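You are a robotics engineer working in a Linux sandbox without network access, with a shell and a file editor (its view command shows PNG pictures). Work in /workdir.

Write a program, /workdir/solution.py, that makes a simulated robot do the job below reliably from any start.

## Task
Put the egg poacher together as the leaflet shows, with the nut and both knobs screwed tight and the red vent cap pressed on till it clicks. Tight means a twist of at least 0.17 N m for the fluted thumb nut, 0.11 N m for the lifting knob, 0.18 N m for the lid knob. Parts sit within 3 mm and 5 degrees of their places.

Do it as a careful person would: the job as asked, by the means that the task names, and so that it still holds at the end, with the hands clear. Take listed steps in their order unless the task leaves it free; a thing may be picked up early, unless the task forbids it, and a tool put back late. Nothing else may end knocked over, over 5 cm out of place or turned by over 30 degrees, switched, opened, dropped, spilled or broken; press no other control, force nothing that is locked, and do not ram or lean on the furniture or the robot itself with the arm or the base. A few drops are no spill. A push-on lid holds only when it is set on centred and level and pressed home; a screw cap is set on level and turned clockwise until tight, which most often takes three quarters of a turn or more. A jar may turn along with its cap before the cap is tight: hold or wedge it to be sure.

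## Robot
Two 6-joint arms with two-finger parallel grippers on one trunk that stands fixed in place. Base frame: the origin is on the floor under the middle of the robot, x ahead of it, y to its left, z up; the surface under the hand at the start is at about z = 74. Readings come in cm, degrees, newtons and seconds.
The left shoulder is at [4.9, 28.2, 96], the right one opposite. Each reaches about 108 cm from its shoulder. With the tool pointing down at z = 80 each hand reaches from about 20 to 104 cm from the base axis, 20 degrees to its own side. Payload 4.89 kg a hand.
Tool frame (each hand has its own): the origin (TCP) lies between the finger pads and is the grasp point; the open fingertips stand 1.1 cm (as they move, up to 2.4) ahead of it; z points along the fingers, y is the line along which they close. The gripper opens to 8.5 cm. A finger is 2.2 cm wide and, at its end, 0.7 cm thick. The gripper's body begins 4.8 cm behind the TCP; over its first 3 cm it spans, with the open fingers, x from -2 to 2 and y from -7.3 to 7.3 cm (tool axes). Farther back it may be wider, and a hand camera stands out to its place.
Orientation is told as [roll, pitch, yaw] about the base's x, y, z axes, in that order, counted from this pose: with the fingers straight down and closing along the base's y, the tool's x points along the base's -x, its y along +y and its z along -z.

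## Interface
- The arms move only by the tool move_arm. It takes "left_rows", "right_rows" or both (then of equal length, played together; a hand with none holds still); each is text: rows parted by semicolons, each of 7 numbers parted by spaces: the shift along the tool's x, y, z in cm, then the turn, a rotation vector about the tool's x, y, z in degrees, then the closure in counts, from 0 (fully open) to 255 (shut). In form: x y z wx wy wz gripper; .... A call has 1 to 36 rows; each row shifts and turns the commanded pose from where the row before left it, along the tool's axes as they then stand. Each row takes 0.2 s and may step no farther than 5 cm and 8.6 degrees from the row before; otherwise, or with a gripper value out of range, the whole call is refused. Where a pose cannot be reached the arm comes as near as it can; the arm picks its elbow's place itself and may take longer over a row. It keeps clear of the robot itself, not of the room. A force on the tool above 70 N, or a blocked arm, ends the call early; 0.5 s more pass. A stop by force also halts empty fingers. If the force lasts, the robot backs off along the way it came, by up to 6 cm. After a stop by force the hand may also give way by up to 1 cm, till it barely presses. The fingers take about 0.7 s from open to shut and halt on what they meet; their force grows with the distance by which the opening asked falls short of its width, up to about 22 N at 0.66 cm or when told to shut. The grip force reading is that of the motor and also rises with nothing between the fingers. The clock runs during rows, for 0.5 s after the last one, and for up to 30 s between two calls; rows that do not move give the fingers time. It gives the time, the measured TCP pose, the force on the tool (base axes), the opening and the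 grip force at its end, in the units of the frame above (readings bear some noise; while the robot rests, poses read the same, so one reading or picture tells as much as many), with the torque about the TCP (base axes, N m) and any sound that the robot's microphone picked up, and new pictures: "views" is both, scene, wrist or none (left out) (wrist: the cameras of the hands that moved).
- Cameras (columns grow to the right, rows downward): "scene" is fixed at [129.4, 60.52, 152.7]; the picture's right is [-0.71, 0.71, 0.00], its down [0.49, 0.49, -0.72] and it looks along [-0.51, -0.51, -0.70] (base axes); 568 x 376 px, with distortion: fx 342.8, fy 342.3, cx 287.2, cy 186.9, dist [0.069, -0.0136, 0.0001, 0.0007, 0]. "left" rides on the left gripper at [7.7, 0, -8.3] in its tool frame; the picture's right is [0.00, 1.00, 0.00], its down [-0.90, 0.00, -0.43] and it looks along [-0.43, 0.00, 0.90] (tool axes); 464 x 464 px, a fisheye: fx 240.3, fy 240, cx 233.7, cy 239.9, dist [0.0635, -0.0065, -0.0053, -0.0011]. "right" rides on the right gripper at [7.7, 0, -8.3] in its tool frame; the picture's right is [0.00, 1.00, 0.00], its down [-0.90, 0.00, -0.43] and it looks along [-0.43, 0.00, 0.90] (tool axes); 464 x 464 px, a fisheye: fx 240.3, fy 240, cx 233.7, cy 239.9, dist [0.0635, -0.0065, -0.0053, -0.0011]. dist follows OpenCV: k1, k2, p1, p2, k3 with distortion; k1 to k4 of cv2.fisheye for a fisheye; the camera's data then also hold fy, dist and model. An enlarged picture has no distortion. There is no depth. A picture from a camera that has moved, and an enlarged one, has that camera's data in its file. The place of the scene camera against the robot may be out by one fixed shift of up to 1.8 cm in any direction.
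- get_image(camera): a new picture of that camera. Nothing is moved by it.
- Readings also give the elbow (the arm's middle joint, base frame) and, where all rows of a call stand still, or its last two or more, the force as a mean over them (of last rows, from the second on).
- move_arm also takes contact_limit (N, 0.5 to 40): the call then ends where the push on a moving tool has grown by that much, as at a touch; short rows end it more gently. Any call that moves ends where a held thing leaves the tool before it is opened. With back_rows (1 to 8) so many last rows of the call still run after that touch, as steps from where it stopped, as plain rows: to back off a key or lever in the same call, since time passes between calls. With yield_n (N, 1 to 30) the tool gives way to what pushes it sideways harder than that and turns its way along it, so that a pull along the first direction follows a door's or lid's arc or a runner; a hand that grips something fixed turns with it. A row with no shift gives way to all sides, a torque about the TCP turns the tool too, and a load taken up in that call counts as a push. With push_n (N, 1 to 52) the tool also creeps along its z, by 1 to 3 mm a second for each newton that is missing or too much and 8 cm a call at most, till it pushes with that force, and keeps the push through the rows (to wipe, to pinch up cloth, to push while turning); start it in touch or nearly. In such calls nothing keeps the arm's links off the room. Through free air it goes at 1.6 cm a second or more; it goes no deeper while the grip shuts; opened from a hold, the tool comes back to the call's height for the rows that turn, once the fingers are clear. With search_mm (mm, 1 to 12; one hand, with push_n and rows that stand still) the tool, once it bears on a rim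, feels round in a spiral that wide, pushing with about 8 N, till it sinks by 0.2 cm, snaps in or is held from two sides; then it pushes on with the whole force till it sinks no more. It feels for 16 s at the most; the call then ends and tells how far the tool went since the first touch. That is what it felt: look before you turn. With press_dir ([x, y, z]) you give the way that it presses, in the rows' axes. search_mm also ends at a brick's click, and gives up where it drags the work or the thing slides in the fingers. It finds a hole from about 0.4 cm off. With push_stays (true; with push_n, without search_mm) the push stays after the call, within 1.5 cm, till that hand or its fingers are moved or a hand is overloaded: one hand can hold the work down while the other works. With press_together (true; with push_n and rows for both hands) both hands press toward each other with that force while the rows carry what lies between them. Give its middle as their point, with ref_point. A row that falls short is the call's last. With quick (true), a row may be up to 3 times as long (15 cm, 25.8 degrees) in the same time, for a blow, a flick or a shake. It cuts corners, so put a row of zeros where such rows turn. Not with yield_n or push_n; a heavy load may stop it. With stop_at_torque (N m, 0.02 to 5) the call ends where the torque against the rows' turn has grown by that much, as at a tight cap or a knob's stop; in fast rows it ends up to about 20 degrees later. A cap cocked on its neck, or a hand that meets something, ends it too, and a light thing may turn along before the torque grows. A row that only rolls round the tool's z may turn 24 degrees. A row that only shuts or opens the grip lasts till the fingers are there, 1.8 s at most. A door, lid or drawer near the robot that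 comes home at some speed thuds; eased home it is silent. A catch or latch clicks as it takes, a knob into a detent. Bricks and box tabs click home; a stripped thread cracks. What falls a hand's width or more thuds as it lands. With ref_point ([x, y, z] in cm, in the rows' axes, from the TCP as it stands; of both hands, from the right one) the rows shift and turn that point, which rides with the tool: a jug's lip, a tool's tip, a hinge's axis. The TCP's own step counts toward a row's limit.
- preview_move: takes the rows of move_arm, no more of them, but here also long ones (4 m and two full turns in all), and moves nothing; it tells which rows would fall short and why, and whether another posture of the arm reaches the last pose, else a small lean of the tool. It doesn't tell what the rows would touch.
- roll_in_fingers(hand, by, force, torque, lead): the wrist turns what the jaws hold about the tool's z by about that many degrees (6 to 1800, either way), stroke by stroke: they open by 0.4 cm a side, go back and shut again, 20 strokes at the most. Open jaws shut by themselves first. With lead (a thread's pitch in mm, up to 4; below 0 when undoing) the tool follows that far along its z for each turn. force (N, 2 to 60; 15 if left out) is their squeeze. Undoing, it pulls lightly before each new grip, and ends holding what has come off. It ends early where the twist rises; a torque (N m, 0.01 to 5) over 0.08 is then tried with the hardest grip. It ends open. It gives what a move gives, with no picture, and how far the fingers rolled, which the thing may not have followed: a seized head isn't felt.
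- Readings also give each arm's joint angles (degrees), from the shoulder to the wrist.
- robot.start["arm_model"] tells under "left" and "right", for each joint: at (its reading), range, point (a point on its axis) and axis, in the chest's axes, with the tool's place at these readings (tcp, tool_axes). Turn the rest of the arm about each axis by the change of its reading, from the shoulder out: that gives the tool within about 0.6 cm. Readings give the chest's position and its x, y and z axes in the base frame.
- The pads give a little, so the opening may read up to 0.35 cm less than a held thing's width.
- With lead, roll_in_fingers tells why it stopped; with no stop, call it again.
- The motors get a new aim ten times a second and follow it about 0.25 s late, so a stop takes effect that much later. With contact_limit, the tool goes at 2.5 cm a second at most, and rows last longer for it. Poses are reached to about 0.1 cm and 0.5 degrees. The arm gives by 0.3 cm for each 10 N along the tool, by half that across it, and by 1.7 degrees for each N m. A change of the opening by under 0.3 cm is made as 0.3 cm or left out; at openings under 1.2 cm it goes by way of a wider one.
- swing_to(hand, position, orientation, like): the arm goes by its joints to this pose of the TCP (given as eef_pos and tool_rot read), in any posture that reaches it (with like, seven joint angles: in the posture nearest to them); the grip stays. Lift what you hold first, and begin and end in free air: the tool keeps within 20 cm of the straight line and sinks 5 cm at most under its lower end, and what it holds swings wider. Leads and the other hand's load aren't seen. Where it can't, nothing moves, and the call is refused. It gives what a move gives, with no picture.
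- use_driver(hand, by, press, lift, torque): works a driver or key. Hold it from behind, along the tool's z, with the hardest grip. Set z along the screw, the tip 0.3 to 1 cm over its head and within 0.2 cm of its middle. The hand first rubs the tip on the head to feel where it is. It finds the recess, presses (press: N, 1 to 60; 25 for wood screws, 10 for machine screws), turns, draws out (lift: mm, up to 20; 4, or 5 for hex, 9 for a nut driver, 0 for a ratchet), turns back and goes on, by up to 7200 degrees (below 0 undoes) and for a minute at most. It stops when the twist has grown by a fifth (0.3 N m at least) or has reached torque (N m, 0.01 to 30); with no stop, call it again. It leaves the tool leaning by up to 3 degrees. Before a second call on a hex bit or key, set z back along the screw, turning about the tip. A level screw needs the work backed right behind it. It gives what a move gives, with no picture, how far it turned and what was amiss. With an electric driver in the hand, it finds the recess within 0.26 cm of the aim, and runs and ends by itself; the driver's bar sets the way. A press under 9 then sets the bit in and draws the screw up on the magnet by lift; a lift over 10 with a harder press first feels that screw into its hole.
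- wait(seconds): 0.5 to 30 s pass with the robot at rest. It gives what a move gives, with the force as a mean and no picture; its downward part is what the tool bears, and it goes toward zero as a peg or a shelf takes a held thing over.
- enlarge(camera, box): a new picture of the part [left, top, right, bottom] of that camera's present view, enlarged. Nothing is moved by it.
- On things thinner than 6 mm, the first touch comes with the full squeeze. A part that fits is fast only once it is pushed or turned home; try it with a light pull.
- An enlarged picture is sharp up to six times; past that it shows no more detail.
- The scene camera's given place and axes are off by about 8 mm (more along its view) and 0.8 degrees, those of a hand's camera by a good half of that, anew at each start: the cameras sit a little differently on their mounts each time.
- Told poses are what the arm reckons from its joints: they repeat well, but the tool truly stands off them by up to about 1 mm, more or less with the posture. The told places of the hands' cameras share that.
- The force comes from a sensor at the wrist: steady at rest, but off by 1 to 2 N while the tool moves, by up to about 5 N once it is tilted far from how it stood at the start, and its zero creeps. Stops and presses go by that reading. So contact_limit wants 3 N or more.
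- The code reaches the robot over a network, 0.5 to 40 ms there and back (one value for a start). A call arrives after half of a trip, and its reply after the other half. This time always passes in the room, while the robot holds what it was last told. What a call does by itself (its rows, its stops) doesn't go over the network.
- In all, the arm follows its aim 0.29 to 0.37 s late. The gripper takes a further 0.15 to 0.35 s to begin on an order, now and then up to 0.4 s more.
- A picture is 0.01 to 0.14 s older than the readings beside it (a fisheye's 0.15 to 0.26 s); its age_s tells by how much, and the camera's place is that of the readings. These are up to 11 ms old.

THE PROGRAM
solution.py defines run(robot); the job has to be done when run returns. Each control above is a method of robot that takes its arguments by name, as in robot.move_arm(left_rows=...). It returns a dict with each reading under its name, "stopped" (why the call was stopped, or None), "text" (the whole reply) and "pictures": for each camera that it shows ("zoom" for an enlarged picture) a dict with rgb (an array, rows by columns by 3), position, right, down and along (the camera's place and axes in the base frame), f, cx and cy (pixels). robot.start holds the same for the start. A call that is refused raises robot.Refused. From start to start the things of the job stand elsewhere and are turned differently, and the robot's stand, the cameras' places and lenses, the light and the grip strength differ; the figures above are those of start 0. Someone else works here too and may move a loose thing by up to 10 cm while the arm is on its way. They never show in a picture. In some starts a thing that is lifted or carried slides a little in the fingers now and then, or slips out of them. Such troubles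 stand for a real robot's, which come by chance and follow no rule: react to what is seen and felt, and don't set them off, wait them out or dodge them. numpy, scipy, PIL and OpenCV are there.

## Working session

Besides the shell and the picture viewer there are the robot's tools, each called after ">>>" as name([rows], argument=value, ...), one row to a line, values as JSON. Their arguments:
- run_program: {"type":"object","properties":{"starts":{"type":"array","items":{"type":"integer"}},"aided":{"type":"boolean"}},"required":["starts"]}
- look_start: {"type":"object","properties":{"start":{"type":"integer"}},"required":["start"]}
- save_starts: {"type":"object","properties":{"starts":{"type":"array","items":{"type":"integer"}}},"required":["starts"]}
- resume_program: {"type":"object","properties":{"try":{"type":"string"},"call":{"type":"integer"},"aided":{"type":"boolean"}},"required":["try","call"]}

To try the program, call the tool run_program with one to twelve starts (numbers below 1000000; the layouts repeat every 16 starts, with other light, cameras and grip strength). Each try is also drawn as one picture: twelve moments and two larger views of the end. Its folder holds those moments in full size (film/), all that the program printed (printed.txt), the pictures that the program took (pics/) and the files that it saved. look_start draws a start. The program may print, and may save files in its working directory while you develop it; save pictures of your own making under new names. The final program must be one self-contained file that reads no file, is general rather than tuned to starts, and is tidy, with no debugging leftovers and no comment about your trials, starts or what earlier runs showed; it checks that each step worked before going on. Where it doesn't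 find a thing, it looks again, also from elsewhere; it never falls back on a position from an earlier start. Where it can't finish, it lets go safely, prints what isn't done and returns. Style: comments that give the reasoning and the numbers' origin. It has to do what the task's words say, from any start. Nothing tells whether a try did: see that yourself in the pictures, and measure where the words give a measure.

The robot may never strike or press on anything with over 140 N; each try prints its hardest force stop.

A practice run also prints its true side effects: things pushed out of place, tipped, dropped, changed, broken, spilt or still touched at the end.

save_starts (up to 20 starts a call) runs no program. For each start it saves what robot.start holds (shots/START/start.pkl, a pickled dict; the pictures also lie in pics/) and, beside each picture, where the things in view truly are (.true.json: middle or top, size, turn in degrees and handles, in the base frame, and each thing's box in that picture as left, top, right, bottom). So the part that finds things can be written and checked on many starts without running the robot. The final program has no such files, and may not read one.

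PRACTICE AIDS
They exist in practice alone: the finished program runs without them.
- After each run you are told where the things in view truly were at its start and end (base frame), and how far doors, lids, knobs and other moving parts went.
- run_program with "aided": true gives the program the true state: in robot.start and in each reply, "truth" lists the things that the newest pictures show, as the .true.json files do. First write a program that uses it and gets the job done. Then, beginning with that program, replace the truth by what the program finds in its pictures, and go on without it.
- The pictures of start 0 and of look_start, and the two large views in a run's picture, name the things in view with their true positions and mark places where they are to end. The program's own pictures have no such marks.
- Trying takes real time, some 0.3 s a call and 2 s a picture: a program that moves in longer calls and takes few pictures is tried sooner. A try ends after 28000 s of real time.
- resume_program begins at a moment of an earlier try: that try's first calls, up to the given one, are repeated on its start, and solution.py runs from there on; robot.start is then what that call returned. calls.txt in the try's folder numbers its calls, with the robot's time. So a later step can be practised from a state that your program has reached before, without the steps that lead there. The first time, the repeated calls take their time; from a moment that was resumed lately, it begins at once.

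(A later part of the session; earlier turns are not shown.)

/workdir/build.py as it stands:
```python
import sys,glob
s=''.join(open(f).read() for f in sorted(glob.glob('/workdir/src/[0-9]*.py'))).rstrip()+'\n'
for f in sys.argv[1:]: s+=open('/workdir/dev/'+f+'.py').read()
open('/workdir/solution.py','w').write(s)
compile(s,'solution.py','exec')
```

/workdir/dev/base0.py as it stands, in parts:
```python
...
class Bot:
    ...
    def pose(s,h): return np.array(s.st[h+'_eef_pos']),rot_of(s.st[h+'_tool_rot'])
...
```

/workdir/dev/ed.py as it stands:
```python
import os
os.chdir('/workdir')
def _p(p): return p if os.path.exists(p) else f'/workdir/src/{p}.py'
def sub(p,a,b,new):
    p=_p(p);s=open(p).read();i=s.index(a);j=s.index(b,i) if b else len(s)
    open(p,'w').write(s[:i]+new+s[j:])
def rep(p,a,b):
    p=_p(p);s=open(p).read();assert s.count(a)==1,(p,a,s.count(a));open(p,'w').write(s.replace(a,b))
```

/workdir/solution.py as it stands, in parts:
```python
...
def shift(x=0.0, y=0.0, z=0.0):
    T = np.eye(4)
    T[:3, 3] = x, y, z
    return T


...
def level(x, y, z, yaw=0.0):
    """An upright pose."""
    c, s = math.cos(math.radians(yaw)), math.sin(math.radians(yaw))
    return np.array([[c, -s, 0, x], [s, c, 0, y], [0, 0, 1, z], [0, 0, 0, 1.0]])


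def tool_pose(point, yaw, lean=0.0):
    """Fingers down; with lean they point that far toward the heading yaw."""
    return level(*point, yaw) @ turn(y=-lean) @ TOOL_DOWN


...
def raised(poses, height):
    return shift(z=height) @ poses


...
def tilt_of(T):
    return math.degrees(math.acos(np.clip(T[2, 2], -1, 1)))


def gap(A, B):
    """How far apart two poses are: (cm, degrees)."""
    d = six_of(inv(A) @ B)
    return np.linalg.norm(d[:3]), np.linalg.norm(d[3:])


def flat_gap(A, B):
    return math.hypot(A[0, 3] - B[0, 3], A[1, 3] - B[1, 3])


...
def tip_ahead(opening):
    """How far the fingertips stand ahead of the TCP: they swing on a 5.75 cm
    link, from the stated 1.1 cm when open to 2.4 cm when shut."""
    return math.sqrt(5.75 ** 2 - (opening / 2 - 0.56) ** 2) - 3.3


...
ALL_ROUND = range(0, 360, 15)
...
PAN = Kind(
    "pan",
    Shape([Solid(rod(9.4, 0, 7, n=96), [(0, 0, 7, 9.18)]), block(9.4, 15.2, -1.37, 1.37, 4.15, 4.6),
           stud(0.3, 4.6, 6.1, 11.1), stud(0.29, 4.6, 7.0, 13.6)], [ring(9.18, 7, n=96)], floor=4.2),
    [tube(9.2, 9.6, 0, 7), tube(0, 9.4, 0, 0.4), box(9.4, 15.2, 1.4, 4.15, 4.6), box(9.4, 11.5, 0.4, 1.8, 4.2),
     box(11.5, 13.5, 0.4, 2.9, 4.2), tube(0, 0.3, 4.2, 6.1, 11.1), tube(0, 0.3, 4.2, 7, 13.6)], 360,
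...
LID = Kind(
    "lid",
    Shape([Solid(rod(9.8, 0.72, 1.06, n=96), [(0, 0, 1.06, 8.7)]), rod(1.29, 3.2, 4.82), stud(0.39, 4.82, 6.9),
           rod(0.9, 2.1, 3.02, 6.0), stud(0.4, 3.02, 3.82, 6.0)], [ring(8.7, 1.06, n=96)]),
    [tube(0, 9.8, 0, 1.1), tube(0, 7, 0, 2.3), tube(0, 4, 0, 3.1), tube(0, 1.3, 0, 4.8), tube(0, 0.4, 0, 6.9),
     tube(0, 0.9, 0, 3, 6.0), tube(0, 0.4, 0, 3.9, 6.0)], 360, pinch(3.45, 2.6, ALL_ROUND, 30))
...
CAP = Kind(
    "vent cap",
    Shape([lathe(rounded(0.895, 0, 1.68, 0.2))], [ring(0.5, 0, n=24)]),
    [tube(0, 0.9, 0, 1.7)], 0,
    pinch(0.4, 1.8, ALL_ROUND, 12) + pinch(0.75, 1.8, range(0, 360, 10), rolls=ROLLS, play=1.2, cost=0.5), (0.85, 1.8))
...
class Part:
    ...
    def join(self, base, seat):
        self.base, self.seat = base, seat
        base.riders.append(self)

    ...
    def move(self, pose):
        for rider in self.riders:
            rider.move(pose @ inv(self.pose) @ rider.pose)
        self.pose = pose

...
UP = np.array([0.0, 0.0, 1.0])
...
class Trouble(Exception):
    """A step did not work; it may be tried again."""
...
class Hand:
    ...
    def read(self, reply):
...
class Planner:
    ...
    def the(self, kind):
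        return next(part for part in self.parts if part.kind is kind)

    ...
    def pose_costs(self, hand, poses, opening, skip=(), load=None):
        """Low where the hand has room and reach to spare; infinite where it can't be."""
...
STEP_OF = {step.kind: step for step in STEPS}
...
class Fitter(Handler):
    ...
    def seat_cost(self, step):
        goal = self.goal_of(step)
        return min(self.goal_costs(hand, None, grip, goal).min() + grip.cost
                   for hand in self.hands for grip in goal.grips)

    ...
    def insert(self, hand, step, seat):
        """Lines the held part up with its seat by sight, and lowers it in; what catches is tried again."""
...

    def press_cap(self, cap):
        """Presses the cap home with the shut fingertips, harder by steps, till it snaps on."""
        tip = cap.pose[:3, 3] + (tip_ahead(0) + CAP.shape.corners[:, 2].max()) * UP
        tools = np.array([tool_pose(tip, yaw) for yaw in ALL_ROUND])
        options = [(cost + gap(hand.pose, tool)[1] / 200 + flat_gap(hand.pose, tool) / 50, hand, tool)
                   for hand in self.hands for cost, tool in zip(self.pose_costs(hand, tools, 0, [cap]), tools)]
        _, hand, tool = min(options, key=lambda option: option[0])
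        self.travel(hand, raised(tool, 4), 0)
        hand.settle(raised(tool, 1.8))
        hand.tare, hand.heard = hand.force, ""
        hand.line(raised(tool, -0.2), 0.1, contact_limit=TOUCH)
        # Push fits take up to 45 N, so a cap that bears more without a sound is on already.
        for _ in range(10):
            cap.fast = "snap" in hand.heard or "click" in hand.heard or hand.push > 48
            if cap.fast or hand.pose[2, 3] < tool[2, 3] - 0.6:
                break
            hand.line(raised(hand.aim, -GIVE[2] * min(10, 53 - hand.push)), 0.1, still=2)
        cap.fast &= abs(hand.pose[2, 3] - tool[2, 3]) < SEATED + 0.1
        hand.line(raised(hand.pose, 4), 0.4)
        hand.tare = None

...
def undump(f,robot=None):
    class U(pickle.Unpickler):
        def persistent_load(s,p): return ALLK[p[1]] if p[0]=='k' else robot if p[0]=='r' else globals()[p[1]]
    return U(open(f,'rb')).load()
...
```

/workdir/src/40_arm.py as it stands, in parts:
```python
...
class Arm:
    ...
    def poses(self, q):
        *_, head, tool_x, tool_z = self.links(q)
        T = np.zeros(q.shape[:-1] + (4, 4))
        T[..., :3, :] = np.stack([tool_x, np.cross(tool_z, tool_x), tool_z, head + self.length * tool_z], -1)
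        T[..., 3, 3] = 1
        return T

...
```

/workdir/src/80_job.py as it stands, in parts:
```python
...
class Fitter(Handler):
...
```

>>> resume_program(try="runs/076_start185", call=870)

```text
start 185: the program ran to its end; ended at 1835 s after 56 calls; force stops 0; side effects: none; picture: runs/078_start185/film.png
truly, at the start (base frame, cm): poacher pan middle [84.0, 12.8, 77.5], turned 90.0 degrees; pan handle middle [102.1, 22.1, 74.8], turned 60.0 degrees; three-armed trivet middle [58.1, 54.6, 76.9], turned -28.0 degrees; cup plate middle [57.0, -20.8, 74.9], turned -90.0 degrees; poaching cup middle [70.3, 26.2, 76.4], turned 165.0 degrees; poaching cup middle [85.4, 31.1, 76.4], turned -93.0 degrees; poaching cup middle [98.2, 43.9, 76.4], turned 61.0 degrees; poaching cup middle [76.1, 63.3, 76.4], turned 126.0 degrees; poacher lid middle [86.8, -15.7, 77.4], turned -25.0 degrees; finger guard middle [68.8, 3.6, 74.6], turned -117.0 degrees; fluted thumb nut middle [80.3, 41.1, 75.2], turned -125.0 degrees; lifting knob middle [97.7, 55.9, 75.2], turned 124.0 degrees; lid knob middle [77.7, -36.7, 75.5], turned -59.0 degrees; vent cap middle [101.1, 7.0, 74.8], turned -66.0 degrees; leaflet middle [54.1, 14.0, 87.3], turned 90.0 degrees
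truly, at the end (base frame, cm): poacher pan middle [85.2, 10.9, 77.5], turned 88.0 degrees; pan handle middle [85.8, 26.9, 79.4], turned 87.0 degrees; three-armed trivet middle [86.0, 9.9, 77.4], turned -31.0 degrees; cup plate middle [85.0, 8.1, 78.6], turned -92.0 degrees; poaching cup middle [81.5, 11.9, 77.8], turned 132.0 degrees; poaching cup middle [81.2, 4.5, 77.8], turned -137.0 degrees; poaching cup middle [88.7, 4.2, 77.8], turned -48.0 degrees; poaching cup middle [88.8, 11.6, 77.8], turned 42.0 degrees; poacher lid middle [85.1, 8.0, 83.7], turned 88.0 degrees; finger guard middle [85.2, 8.0, 85.8], turned -118.0 degrees; fluted thumb nut middle [85.6, 21.7, 81.4], turned -150.0 degrees; lifting knob middle [85.0, 8.1, 80.8], turned 137.0 degrees; lid knob middle [85.1, 8.0, 87.9], turned -50.0 degrees; vent cap middle [91.1, 7.8, 84.3], turned -82.0 degrees
Trying again, since the hand met something.
Trying again, since the left arm was stopped: the arm touched something.
Trying again, since the hand met something.
Trying again, since the left arm was stopped: the arm touched something.
Trying again, since the hand met something.
Trying again, since the left arm was stopped: the arm touched something.
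Trying again, since the hand met something.
Trying again, since the left arm was stopped: the arm touched something.
Trying again, since the hand met something.
Trying again, since the left arm was stopped: the arm touched something.
Trying again, since the hand met something.
Trying again, since the left arm was stopped: the arm touched something.
Trying again, since the hand met something.
Trying again, since the left arm was stopped: the arm touched something.
Stopped the vent cap could not be fitted
```

```bash
cd /workdir; python3 build.py; grep -v "^    ev\|^hint\|^CLUES\|see settled" runs/078_start185/log.txt | head -40 | cut -c1-330
```

```text
  #871 t1761.2 wait {'seconds': 0.5}  
pan was (84.01 9.90 73.88 y89.1 t0.0) leaflet (64.00 14.00 73.88 y-0.0 t0.0)
  #872 t1762.5 move_arm3  l p[87.83 9.16 94.13] r[0.1 -12.3 -22.1] F[1.4 -0.4 0.2] T[0.05 0.2 -0.01] op8.51 
  #873 t1762.5 enlarge {'camera': 'left', 'box': [87, 27, 329, 269]}  
see see_seated lid (85.26 7.98 80.18 y-3.0 t0.0) moved [0.20 -0.10 0.00 0.00 0.00 -0.53] share 0.79
  #874 t1762.5 enlarge {'camera': 'left', 'box': [182, 194, 272, 284]}  
see see_seated vent cap (91.22 7.76 83.20 y-3.0 t0.0) moved [-0.04 0.10 0.00 0.00 0.00 0.00] share 1.00
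INSPECT vent cap [-0.04 0.10 0.00 0.00 0.00 0.00] -> None (2s)
PRESS
  #875 t1765.5 move_arm10  l p[89.81 8.08 90.98] r[-0.3 -0.1 -0.1] F[0.9 -0.1 0.0] T[0.04 0.12 -0.01] op0.0 
  #876 t1766.5 move_arm5  l p[90.13 8.07 90.37] r[-0.3 -0.3 -0.1] F[1.4 -0.2 0.4] T[0.05 0.19 0.0] op0.0 left hand out of reach, approached as far as the arm can: row 2 (row 2: joint 3 at its end (1 is at the shoulder); short by 0.5 cm and 0.0 degrees)
  #877 t1767.6 move_arm4  l p[90.32 8.01 89.87] r[0.0 -0.6 -0.1] F[1.1 0.3 0.6] T[-0.02 0.17 -0.02] op0.0 left hand out of reach, approached as far as the arm can: row 2 (row 2: joint 3 at its end (1 is at the shoulder); short by 0.7 cm and 0.0 degrees)
  #878 t1768.6 move_arm4  l p[90.45 8.03 89.71] r[-0.1 -0.8 -0.1] F[0.8 0.5 0.0] T[-0.05 0.1 0.0] op0.0 left hand out of reach, approached as far as the arm can: row 2 (row 2: joint 3 at its end (1 is at the shoulder); short by 0.5 cm and 1.0 degrees) | the left forearm leant on something, up to 9 N
TROUBLE in press_cap : the hand met something
  #879 t1771.3 move_arm10  l p[87.99 9.01 94.01] r[0.0 -11.9 -21.7] F[0.4 -0.7 -0.5] T[0.12 0.02 -0.01] op8.49 the left forearm leant on something, up to 9 N
TROUBLE in inspect : the left arm was stopped: the arm touched something
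  #880 t1772.6 move_arm3  l p[88.01 9.17 94.11] r[-0.2 -12.2 -22.0] F[1.4 -0.3 -0.8] T[0.05 0.16 -0.03] op8.49 
  #881 t1772.6 enlarge {'camera': 'left', 'box': [87, 28, 328, 269]}  
see see_seated lid (85.27 7.96 80.18 y-2.7 t0.0) moved [0.01 -0.01 0.00 0.00 0.00 0.28] share 0.81
  #882 t1772.6 enlarge {'camera': 'left', 'box': [182, 192, 273, 283]}  
see see_seated vent cap (91.23 7.76 83.20 y-2.7 t0.0) moved [0.00 -0.02 0.00 0.00 0.00 0.00] share 1.00
INSPECT vent cap [-0.03 0.08 0.00 0.00 0.00 0.00] -> None (2s)
PRESS
  #883 t1775.5 move_arm10  l p[89.79 8.11 90.98] r[-0.3 0.0 -0.2] F[1.5 0.6 -0.2] T[-0.07 0.21 -0.01] op0.0 
  #884 t1776.5 move_arm5  l p[90.08 8.1 90.4] r[-0.3 -0.2 -0.2] F[1.5 0.6 0.2] T[-0.05 0.2 0.01] op0.0 left hand out of reach, approached as far as the arm can: row 2 (row 2: joint 3 at its end (1 is at the shoulder); short by 0.6 cm and 0.0 degrees)
  #885 t1777.6 move_arm4  l p[90.32 8.1 90.04] r[-0.4 -0.4 -0.2] F[1.0 -0.5 0.8] T[0.08 0.14 -0.01] op0.0 left hand out of reach, approached as far as the arm can: row 2 (row 2: joint 3 at its end (1 is at the shoulder); short by 0.7 cm and 0.0 degrees) | the left forearm leant on something, up to 6 N
TROUBLE in press_cap : the hand met something
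  #886 t1780.3 move_arm10  l p[87.92 9.05 93.98] r[0.2 -12.1 -21.9] F[0.8 -0.5 -0.3] T[0.1 0.06 0.01] op8.49 the left forearm leant on something, up to 6 N
TROUBLE in inspect : the left arm was stopped: the arm touched something
  #887 t1781.6 move_arm3  l p[87.99 9.11 94.18] r[-0.2 -11.8 -21.8] F[1.2 -0.6 -0.1] T[0.1 0.15 0.0] op8.49 
  #888 t1781.6 enlarge {'camera': 'left', 'box': [89, 30, 329, 270]}  
see see_seated lid (85.27 7.98 80.18 y-3.1 t0.0) moved [-0.00 0.02 0.00 0.00 0.00 -0.42] share 0.79
  #889 t1781.6 enlarge {'camera': 'left', 'box': [183, 193, 273, 283]}  
see see_seated vent cap (91.22 7.77 83.20 y-3.1 t0.0) moved [-0.01 0.03 0.00 0.00 0.00 0.00] share 1.00
INSPECT vent cap [-0.05 0.11 0.00 0.00 0.00 0.00] -> None (2s)
PRESS
  #890 t1784.5 move_arm10  l p[89.84 8.08 90.96] r[-0.2 0.1 0.1] F[1.2 0.2 0.1] T[0.01 0.16 -0.01] op0.0 
  #891 t1785.5 move_arm5  l p[90.02 8.11 90.46] r[-0.3 -0.1 0.1] F[1.2 0.2 0.4] T[-0.01 0.17 -0.01] op0.0 left hand out of reach, approached as far as the arm can: row 2 (row 2: joint 3 at its end (1 is at the shoulder); short by 0.7 cm and 0.0 degrees)
  #892 t1786.6 move_arm5  l p[90.19 8.05 90.05] r[0.1 -0.4 0.1] F[1.8 0.3 0.3] T[-0.03 0.27 0.01] op0.0 left hand out of reach, approached as far as the arm can: row 2 (row 2: joint 3 at its end (1 is at the shoulder); short by 0.5 cm and 0.0 degrees)
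  #893 t1787.7 move_arm4  l p[90.41 8.06 89.9] r[-0.1 -0.8 0.1] F[2.2 0.0 0.5] T[0.01 0.29 0.0] op0.0 left hand out of reach, approached as far as the arm can: row 2 (row 2: joint 3 at its end (1 is at the shoulder); short by 0.6 cm and 0.0 degrees) | the left forearm leant on something, up to 9 N
```

View /workdir/runs/078_start185/film.png

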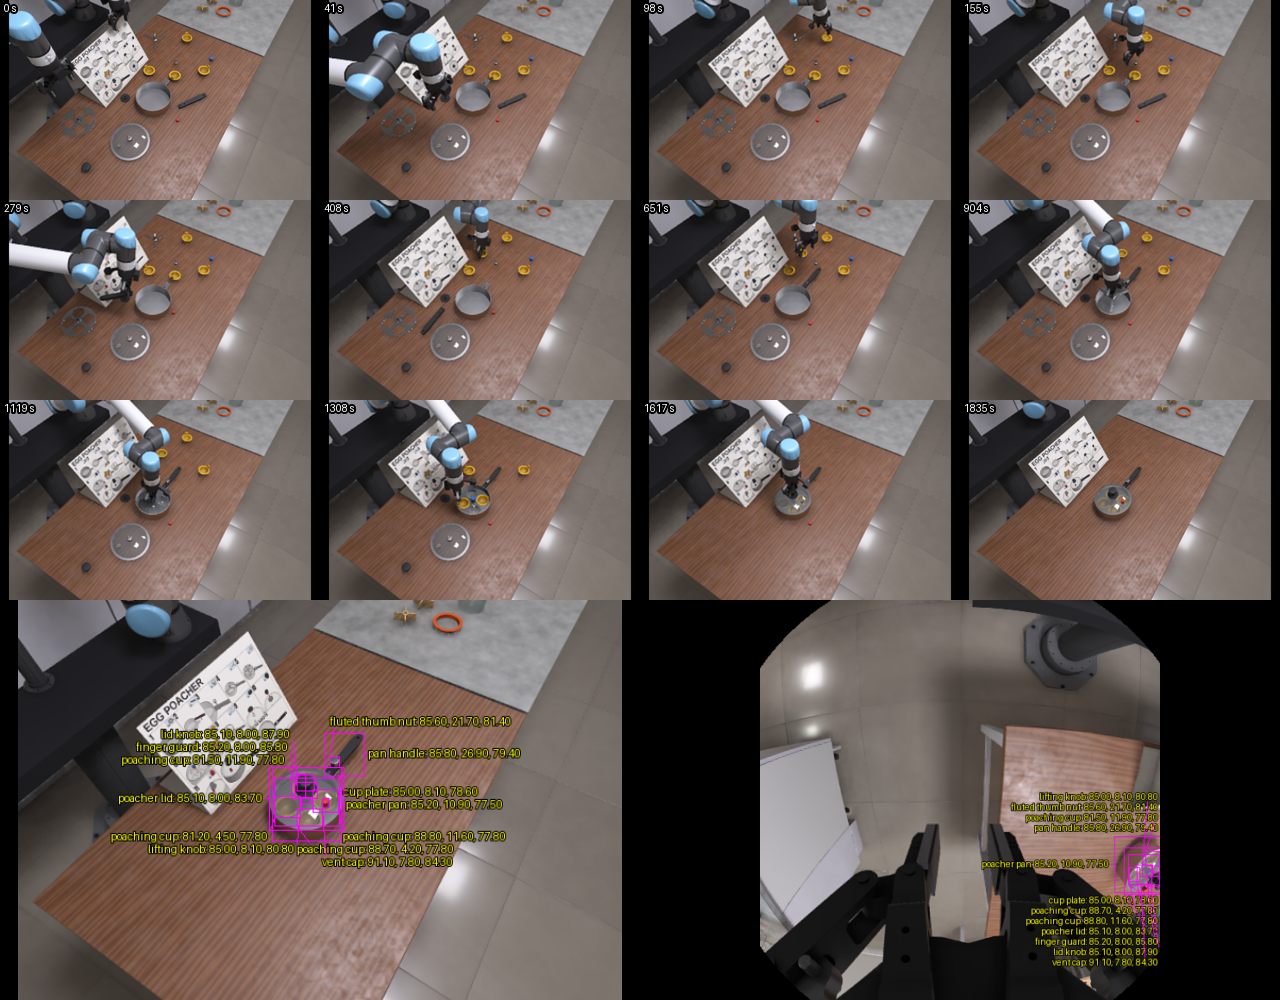

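```bash
cd /workdir; grep -n -A45 "def way" src/50_plan.py; for d in runs/06[678]_* runs/074_* runs/077_*; do n=$(grep -c "out of reach" $d/log.txt); [ "$n" != 0 ] && echo $d $n && grep -B1 "out of reach" $d/log.txt | cut -c1-300 | head -4; done; grep -n "argmin\|min(options\|min(moves" src/[4-8]*.py; grep -n -A4 "def tip_ahead" src/*.py
```

```text
376:    def way(self, hand, start, goal, opening, skip=(), load=None):
377-        """Poses from start to goal. The arm goes by its joints, which keeps it
378-        within reach, and as low as the things on the table allow."""
379-        ends, _ = hand.arm.solve(np.array([start, goal]))
380-        other = next(other for other in self.hands if other is not hand)
381-        (theirs, radii), bulk = other.arm.balls(other.posture), hand_balls(FULL_OPENING)[-4:]
382-        theirs = np.vstack([theirs, apply(other.pose, bulk[:, :3]), other.pose[:3, 3]])
383-        radii = np.r_[radii, bulk[:, 3], 7]      # the last ball holds the open fingers
384-
385-        def room(q):
386-            least = self.arm_room(hand, q, opening, skip, load)
387-            ours, our_radii = hand.arm.balls(q)
388-            ours = np.concatenate([ours, hand.arm.poses(q)[:, None, :3, 3]], 1)
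389-            apart = np.linalg.norm(ours[:, :, None] - theirs, axis=3) - np.r_[our_radii, 10][:, None] - radii
390-            return np.minimum(least, apart.min((1, 2)))
391-
392-        def through(vias):
393-            knots = np.array([ends[0], *vias, ends[1]])
394-            poses = hand.arm.poses(knots)
395-            steps = [math.ceil(max(gap(a, b)[0] / 1.2, np.degrees(abs(qb - qa)).max() / 4, 1))
396-                     for a, b, qa, qb in zip(poses, poses[1:], knots, knots[1:])]
397-            return np.vstack([knots[:1]] + [np.linspace(a, b, n + 1)[1:] for a, b, n in zip(knots, knots[1:], steps)])
398-
399-        def candidates():
400-            yield []
401-            for up, down in sorted(itertools.product((0, 3, 7, 12, 18, 26, 34), repeat=2), key=sum)[1:]:
402-                yield [self.lifted_posture(hand, start, up), self.lifted_posture(hand, goal, down)]
403-            for _ in range(250):
404-                vias = [self.lifted_posture(hand, shift(*self.random.normal(0, 7, 2)) @ pose,
405-                                            self.random.uniform(0, 30)) for pose in (start, goal)]
406-                for via in vias:
407-                    via[3:5] *= self.random.random()
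408-                    via[5] = ends[0, 5] + (ends[1, 5] - ends[0, 5]) * self.random.random()
409-                yield vias
410-
411-        def height(poses):
412-            balls = np.vstack([hand_balls(round(opening, 1))] + [load] * (load is not None))
413-            return (place_balls(poses, balls)[..., 2] - balls[:, 3]).min(1) - self.table
414-
415-        at_ends, end_heights = room(ends) - 0.1, height(np.array([start, goal])) - 0.3
416-        for tried, vias in enumerate(candidates()):
417-            q = through(vias)
418-            poses = hand.arm.poses(q)
419-            # Near a low or cramped end, what is asked for grows from what that end has.
420-            from_ends = [np.linalg.norm(poses[:, :3, 3] - pose[:3, 3], axis=1) for pose in (start, goal)]
421-            cruise = np.minimum(CRUISE, np.min([h + 0.4 * d for h, d in zip(end_heights, from_ends)], 0))
src/50_plan.py:154:                    best = Move(costs[k] + after.min(), hand, grips[k], goal.poses[after.argmin()])
src/50_plan.py:166:        cost, hand, grip = min(options, key=lambda option: option[0])
src/50_plan.py:332:                found += [move._replace(cost=costs.min(), goal=poses[costs.argmin()])] * bool(costs.min() < np.inf)
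src/60_work.py:137:                _, hand, pose = min(options, key=lambda option: option[0])
src/80_job.py:78:            return min(moves, key=lambda option: option[1].cost)
src/80_job.py:129:                stroke = goal.entries[self.goal_costs(hand, hand.part, hand.grip, goal).argmin()] @ inv(start)
src/80_job.py:152:        return poses[np.argmin(costs + 0.15 * np.arange(len(poses)))]
src/80_job.py:210:        return 5 * int(np.argmin(np.r_[ok, False]))
src/80_job.py:324:        _, hand, tool = min(options, key=lambda option: option[0])
src/25_parts.py:9:def tip_ahead(opening):
src/25_parts.py-10-    """How far the fingertips stand ahead of the TCP: they swing on a 5.75 cm
src/25_parts.py-11-    link, from the stated 1.1 cm when open to 2.4 cm when shut."""
src/25_parts.py-12-    return math.sqrt(5.75 ** 2 - (opening / 2 - 0.56) ** 2) - 3.3
src/25_parts.py-13-
```

```bash
cd /workdir; python3 - <<'E'
exec(open('/workdir/dev/ed.py').read())
rep('80_job','''    def press_cap(self, cap):
        """Presses the cap home with the shut fingertips, harder by steps, till it snaps on."""
        tip = cap.pose[:3, 3] + (tip_ahead(0) + CAP.shape.corners[:, 2].max()) * UP
        tools = np.array([tool_pose(tip, yaw) for yaw in ALL_ROUND])
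        options = [(cost + gap(hand.pose, tool)[1] / 200 + flat_gap(hand.pose, tool) / 50, hand, tool)
                   for hand in self.hands for cost, tool in zip(self.pose_costs(hand, tools, 0, [cap]), tools)]
        _, hand, tool = min(options, key=lambda option: option[0])
        self.travel''','''    def press_pose(self, cap):
        """The hand and pose in which the shut fingertips rest on the cap. Only where upright fingers
        can hardly reach do they lean; their lower edge, 1.1 cm from their middle, then does the pressing."""
        top = cap.pose[:3, 3] + CAP.shape.corners[:, 2].max() * UP
        options = []
        for hand, lean in itertools.product(self.hands, (0, 6, 12, 18)):
            tips = shift(x=-1.1 * bool(lean), z=-tip_ahead(0))
            tools = np.array([tool_pose(top, yaw, lean) @ tips for yaw in ALL_ROUND])
            costs = np.max([self.pose_costs(hand, raised(tools, height), 0, [cap]) for height in (0, 4)], 0)
            costs += bool(lean) + lean / 20
            options += [(cost + gap(hand.pose, tool)[1] / 200 + flat_gap(hand.pose, tool) / 50, hand, tool)
                        for cost, tool in zip(costs, tools) if cost < np.inf]
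        if not options:
            raise Trouble("no fingertip can be brought onto the vent cap")
        return min(options, key=lambda option: option[0])[1:]

    def press_cap(self, cap):
        """Presses the cap home with the shut fingertips, harder by steps, till it snaps on."""
        hand, tool = self.press_pose(cap)
        self.travel''')
E
python3 build.py hook st; cat > /tmp/t.py <<'E'
import sys;sys.path.insert(0,'/workdir')
import solution as S
from solution import *
import pickle
W=undump('/workdir/runs/077_start185/state_794.pkl',None)
pan=W.the(PAN);cap=W.the(CAP);step=STEP_OF[CAP]
for yaw in (88,0,120):
  for y in (-15,-5,3,8,15,25):
    row=[]
    for x in (74,80,82,84,86,88,90,92,94,96):
        pan.move(level(x,y,W.table,yaw))
        try:
            h,t=W.press_pose(cap);s=f'{h.name[0]}{180-tilt_of(t):2.0f}'
        except Trouble: s='---'
        lid=W.the(LID);lid.riders.remove(cap);W.parts.remove(cap)
        c=W.seat_cost(step)
        lid.riders.append(cap);W.parts.append(cap)
        row.append(f'{s}/{c:3.1f}')
    print(yaw,f'{y:3d}',' '.join(row))
E
python3 /tmp/t.py 2>&1 | tail -22
```

```text
88 -15 r 0/0.1 r 0/0.1 r 0/0.1 r 0/0.1 r 6/0.3 r12/0.5 r12/0.5 r18/inf ---/inf ---/inf
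88  -5 l 0/0.1 r 0/0.1 r 0/0.3 l18/0.4 r12/0.5 r18/1.1 r18/inf ---/inf ---/inf ---/inf
88   3 l 0/0.1 l 0/0.2 l 6/0.3 l12/0.5 l18/0.6 l18/inf ---/inf ---/inf ---/inf ---/inf
88   8 l 0/0.1 l 0/0.1 l 0/0.1 l 6/0.3 l12/0.5 l18/0.6 l18/inf ---/inf ---/inf ---/inf
88  15 l 0/0.1 l 0/0.1 l 0/0.1 l 0/0.1 l 6/0.3 l12/0.5 l12/0.5 l18/inf ---/inf ---/inf
88  25 l 0/0.0 l 0/0.0 l 0/0.0 l 0/0.0 l 0/0.0 l 0/0.3 l12/0.3 l12/0.5 l18/1.3 ---/inf
0 -15 r 0/0.2 r 0/0.2 r 0/0.2 r 0/0.2 r 0/0.2 r 0/0.2 r 0/0.2 r 0/0.2 r 6/0.7 r12/0.9
0  -5 l 0/0.2 r 0/0.2 r 0/0.2 r 0/0.2 r 0/0.2 r 0/0.2 r 0/0.5 r12/0.7 r12/0.9 r18/1.5
0   3 l 0/0.2 l 0/0.2 l 0/0.2 r 0/0.2 r 0/0.3 l12/0.5 l18/0.8 l18/0.9 r18/inf ---/inf
0   8 l 0/0.2 l 0/0.2 l 0/0.2 l 0/0.2 l 0/0.4 l 6/0.6 l12/1.0 l18/inf l18/inf ---/inf
0  15 l 0/0.2 l 0/0.2 l 0/0.2 l 0/0.2 l 0/0.2 l 0/0.2 l 6/0.4 l12/0.7 l12/1.7 l18/inf
0  25 l 0/0.2 l 0/0.2 l 0/0.2 l 0/0.2 l 0/0.2 l 0/0.2 l 0/0.2 l 0/0.3 l 6/0.7 l12/1.4
120 -15 r 0/0.1 r 0/0.1 r 0/0.1 r 0/0.1 r 6/0.3 r12/0.5 r12/0.5 r18/inf ---/inf ---/inf
120  -5 l 0/0.1 r 0/0.1 l12/0.3 l18/0.5 l18/0.5 r18/inf ---/inf ---/inf ---/inf ---/inf
120   3 l 0/0.0 l 0/0.1 l 0/0.2 l 6/0.4 l12/0.6 l18/1.2 l18/inf ---/inf ---/inf ---/inf
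120   8 l 0/0.1 l 0/0.1 l 0/0.1 l 0/0.2 l 6/0.4 l12/0.6 l18/1.1 l18/inf ---/inf ---/inf
120  15 l 0/0.1 l 0/0.1 l 0/0.1 l 0/0.1 l 0/0.1 l 6/0.3 l12/0.5 l18/0.9 l18/inf ---/inf
120  25 l 0/0.1 l 0/0.1 l 0/0.1 l 0/0.1 l 0/0.1 l 0/0.1 l 6/0.3 l12/0.5 l18/0.7 l18/inf
```

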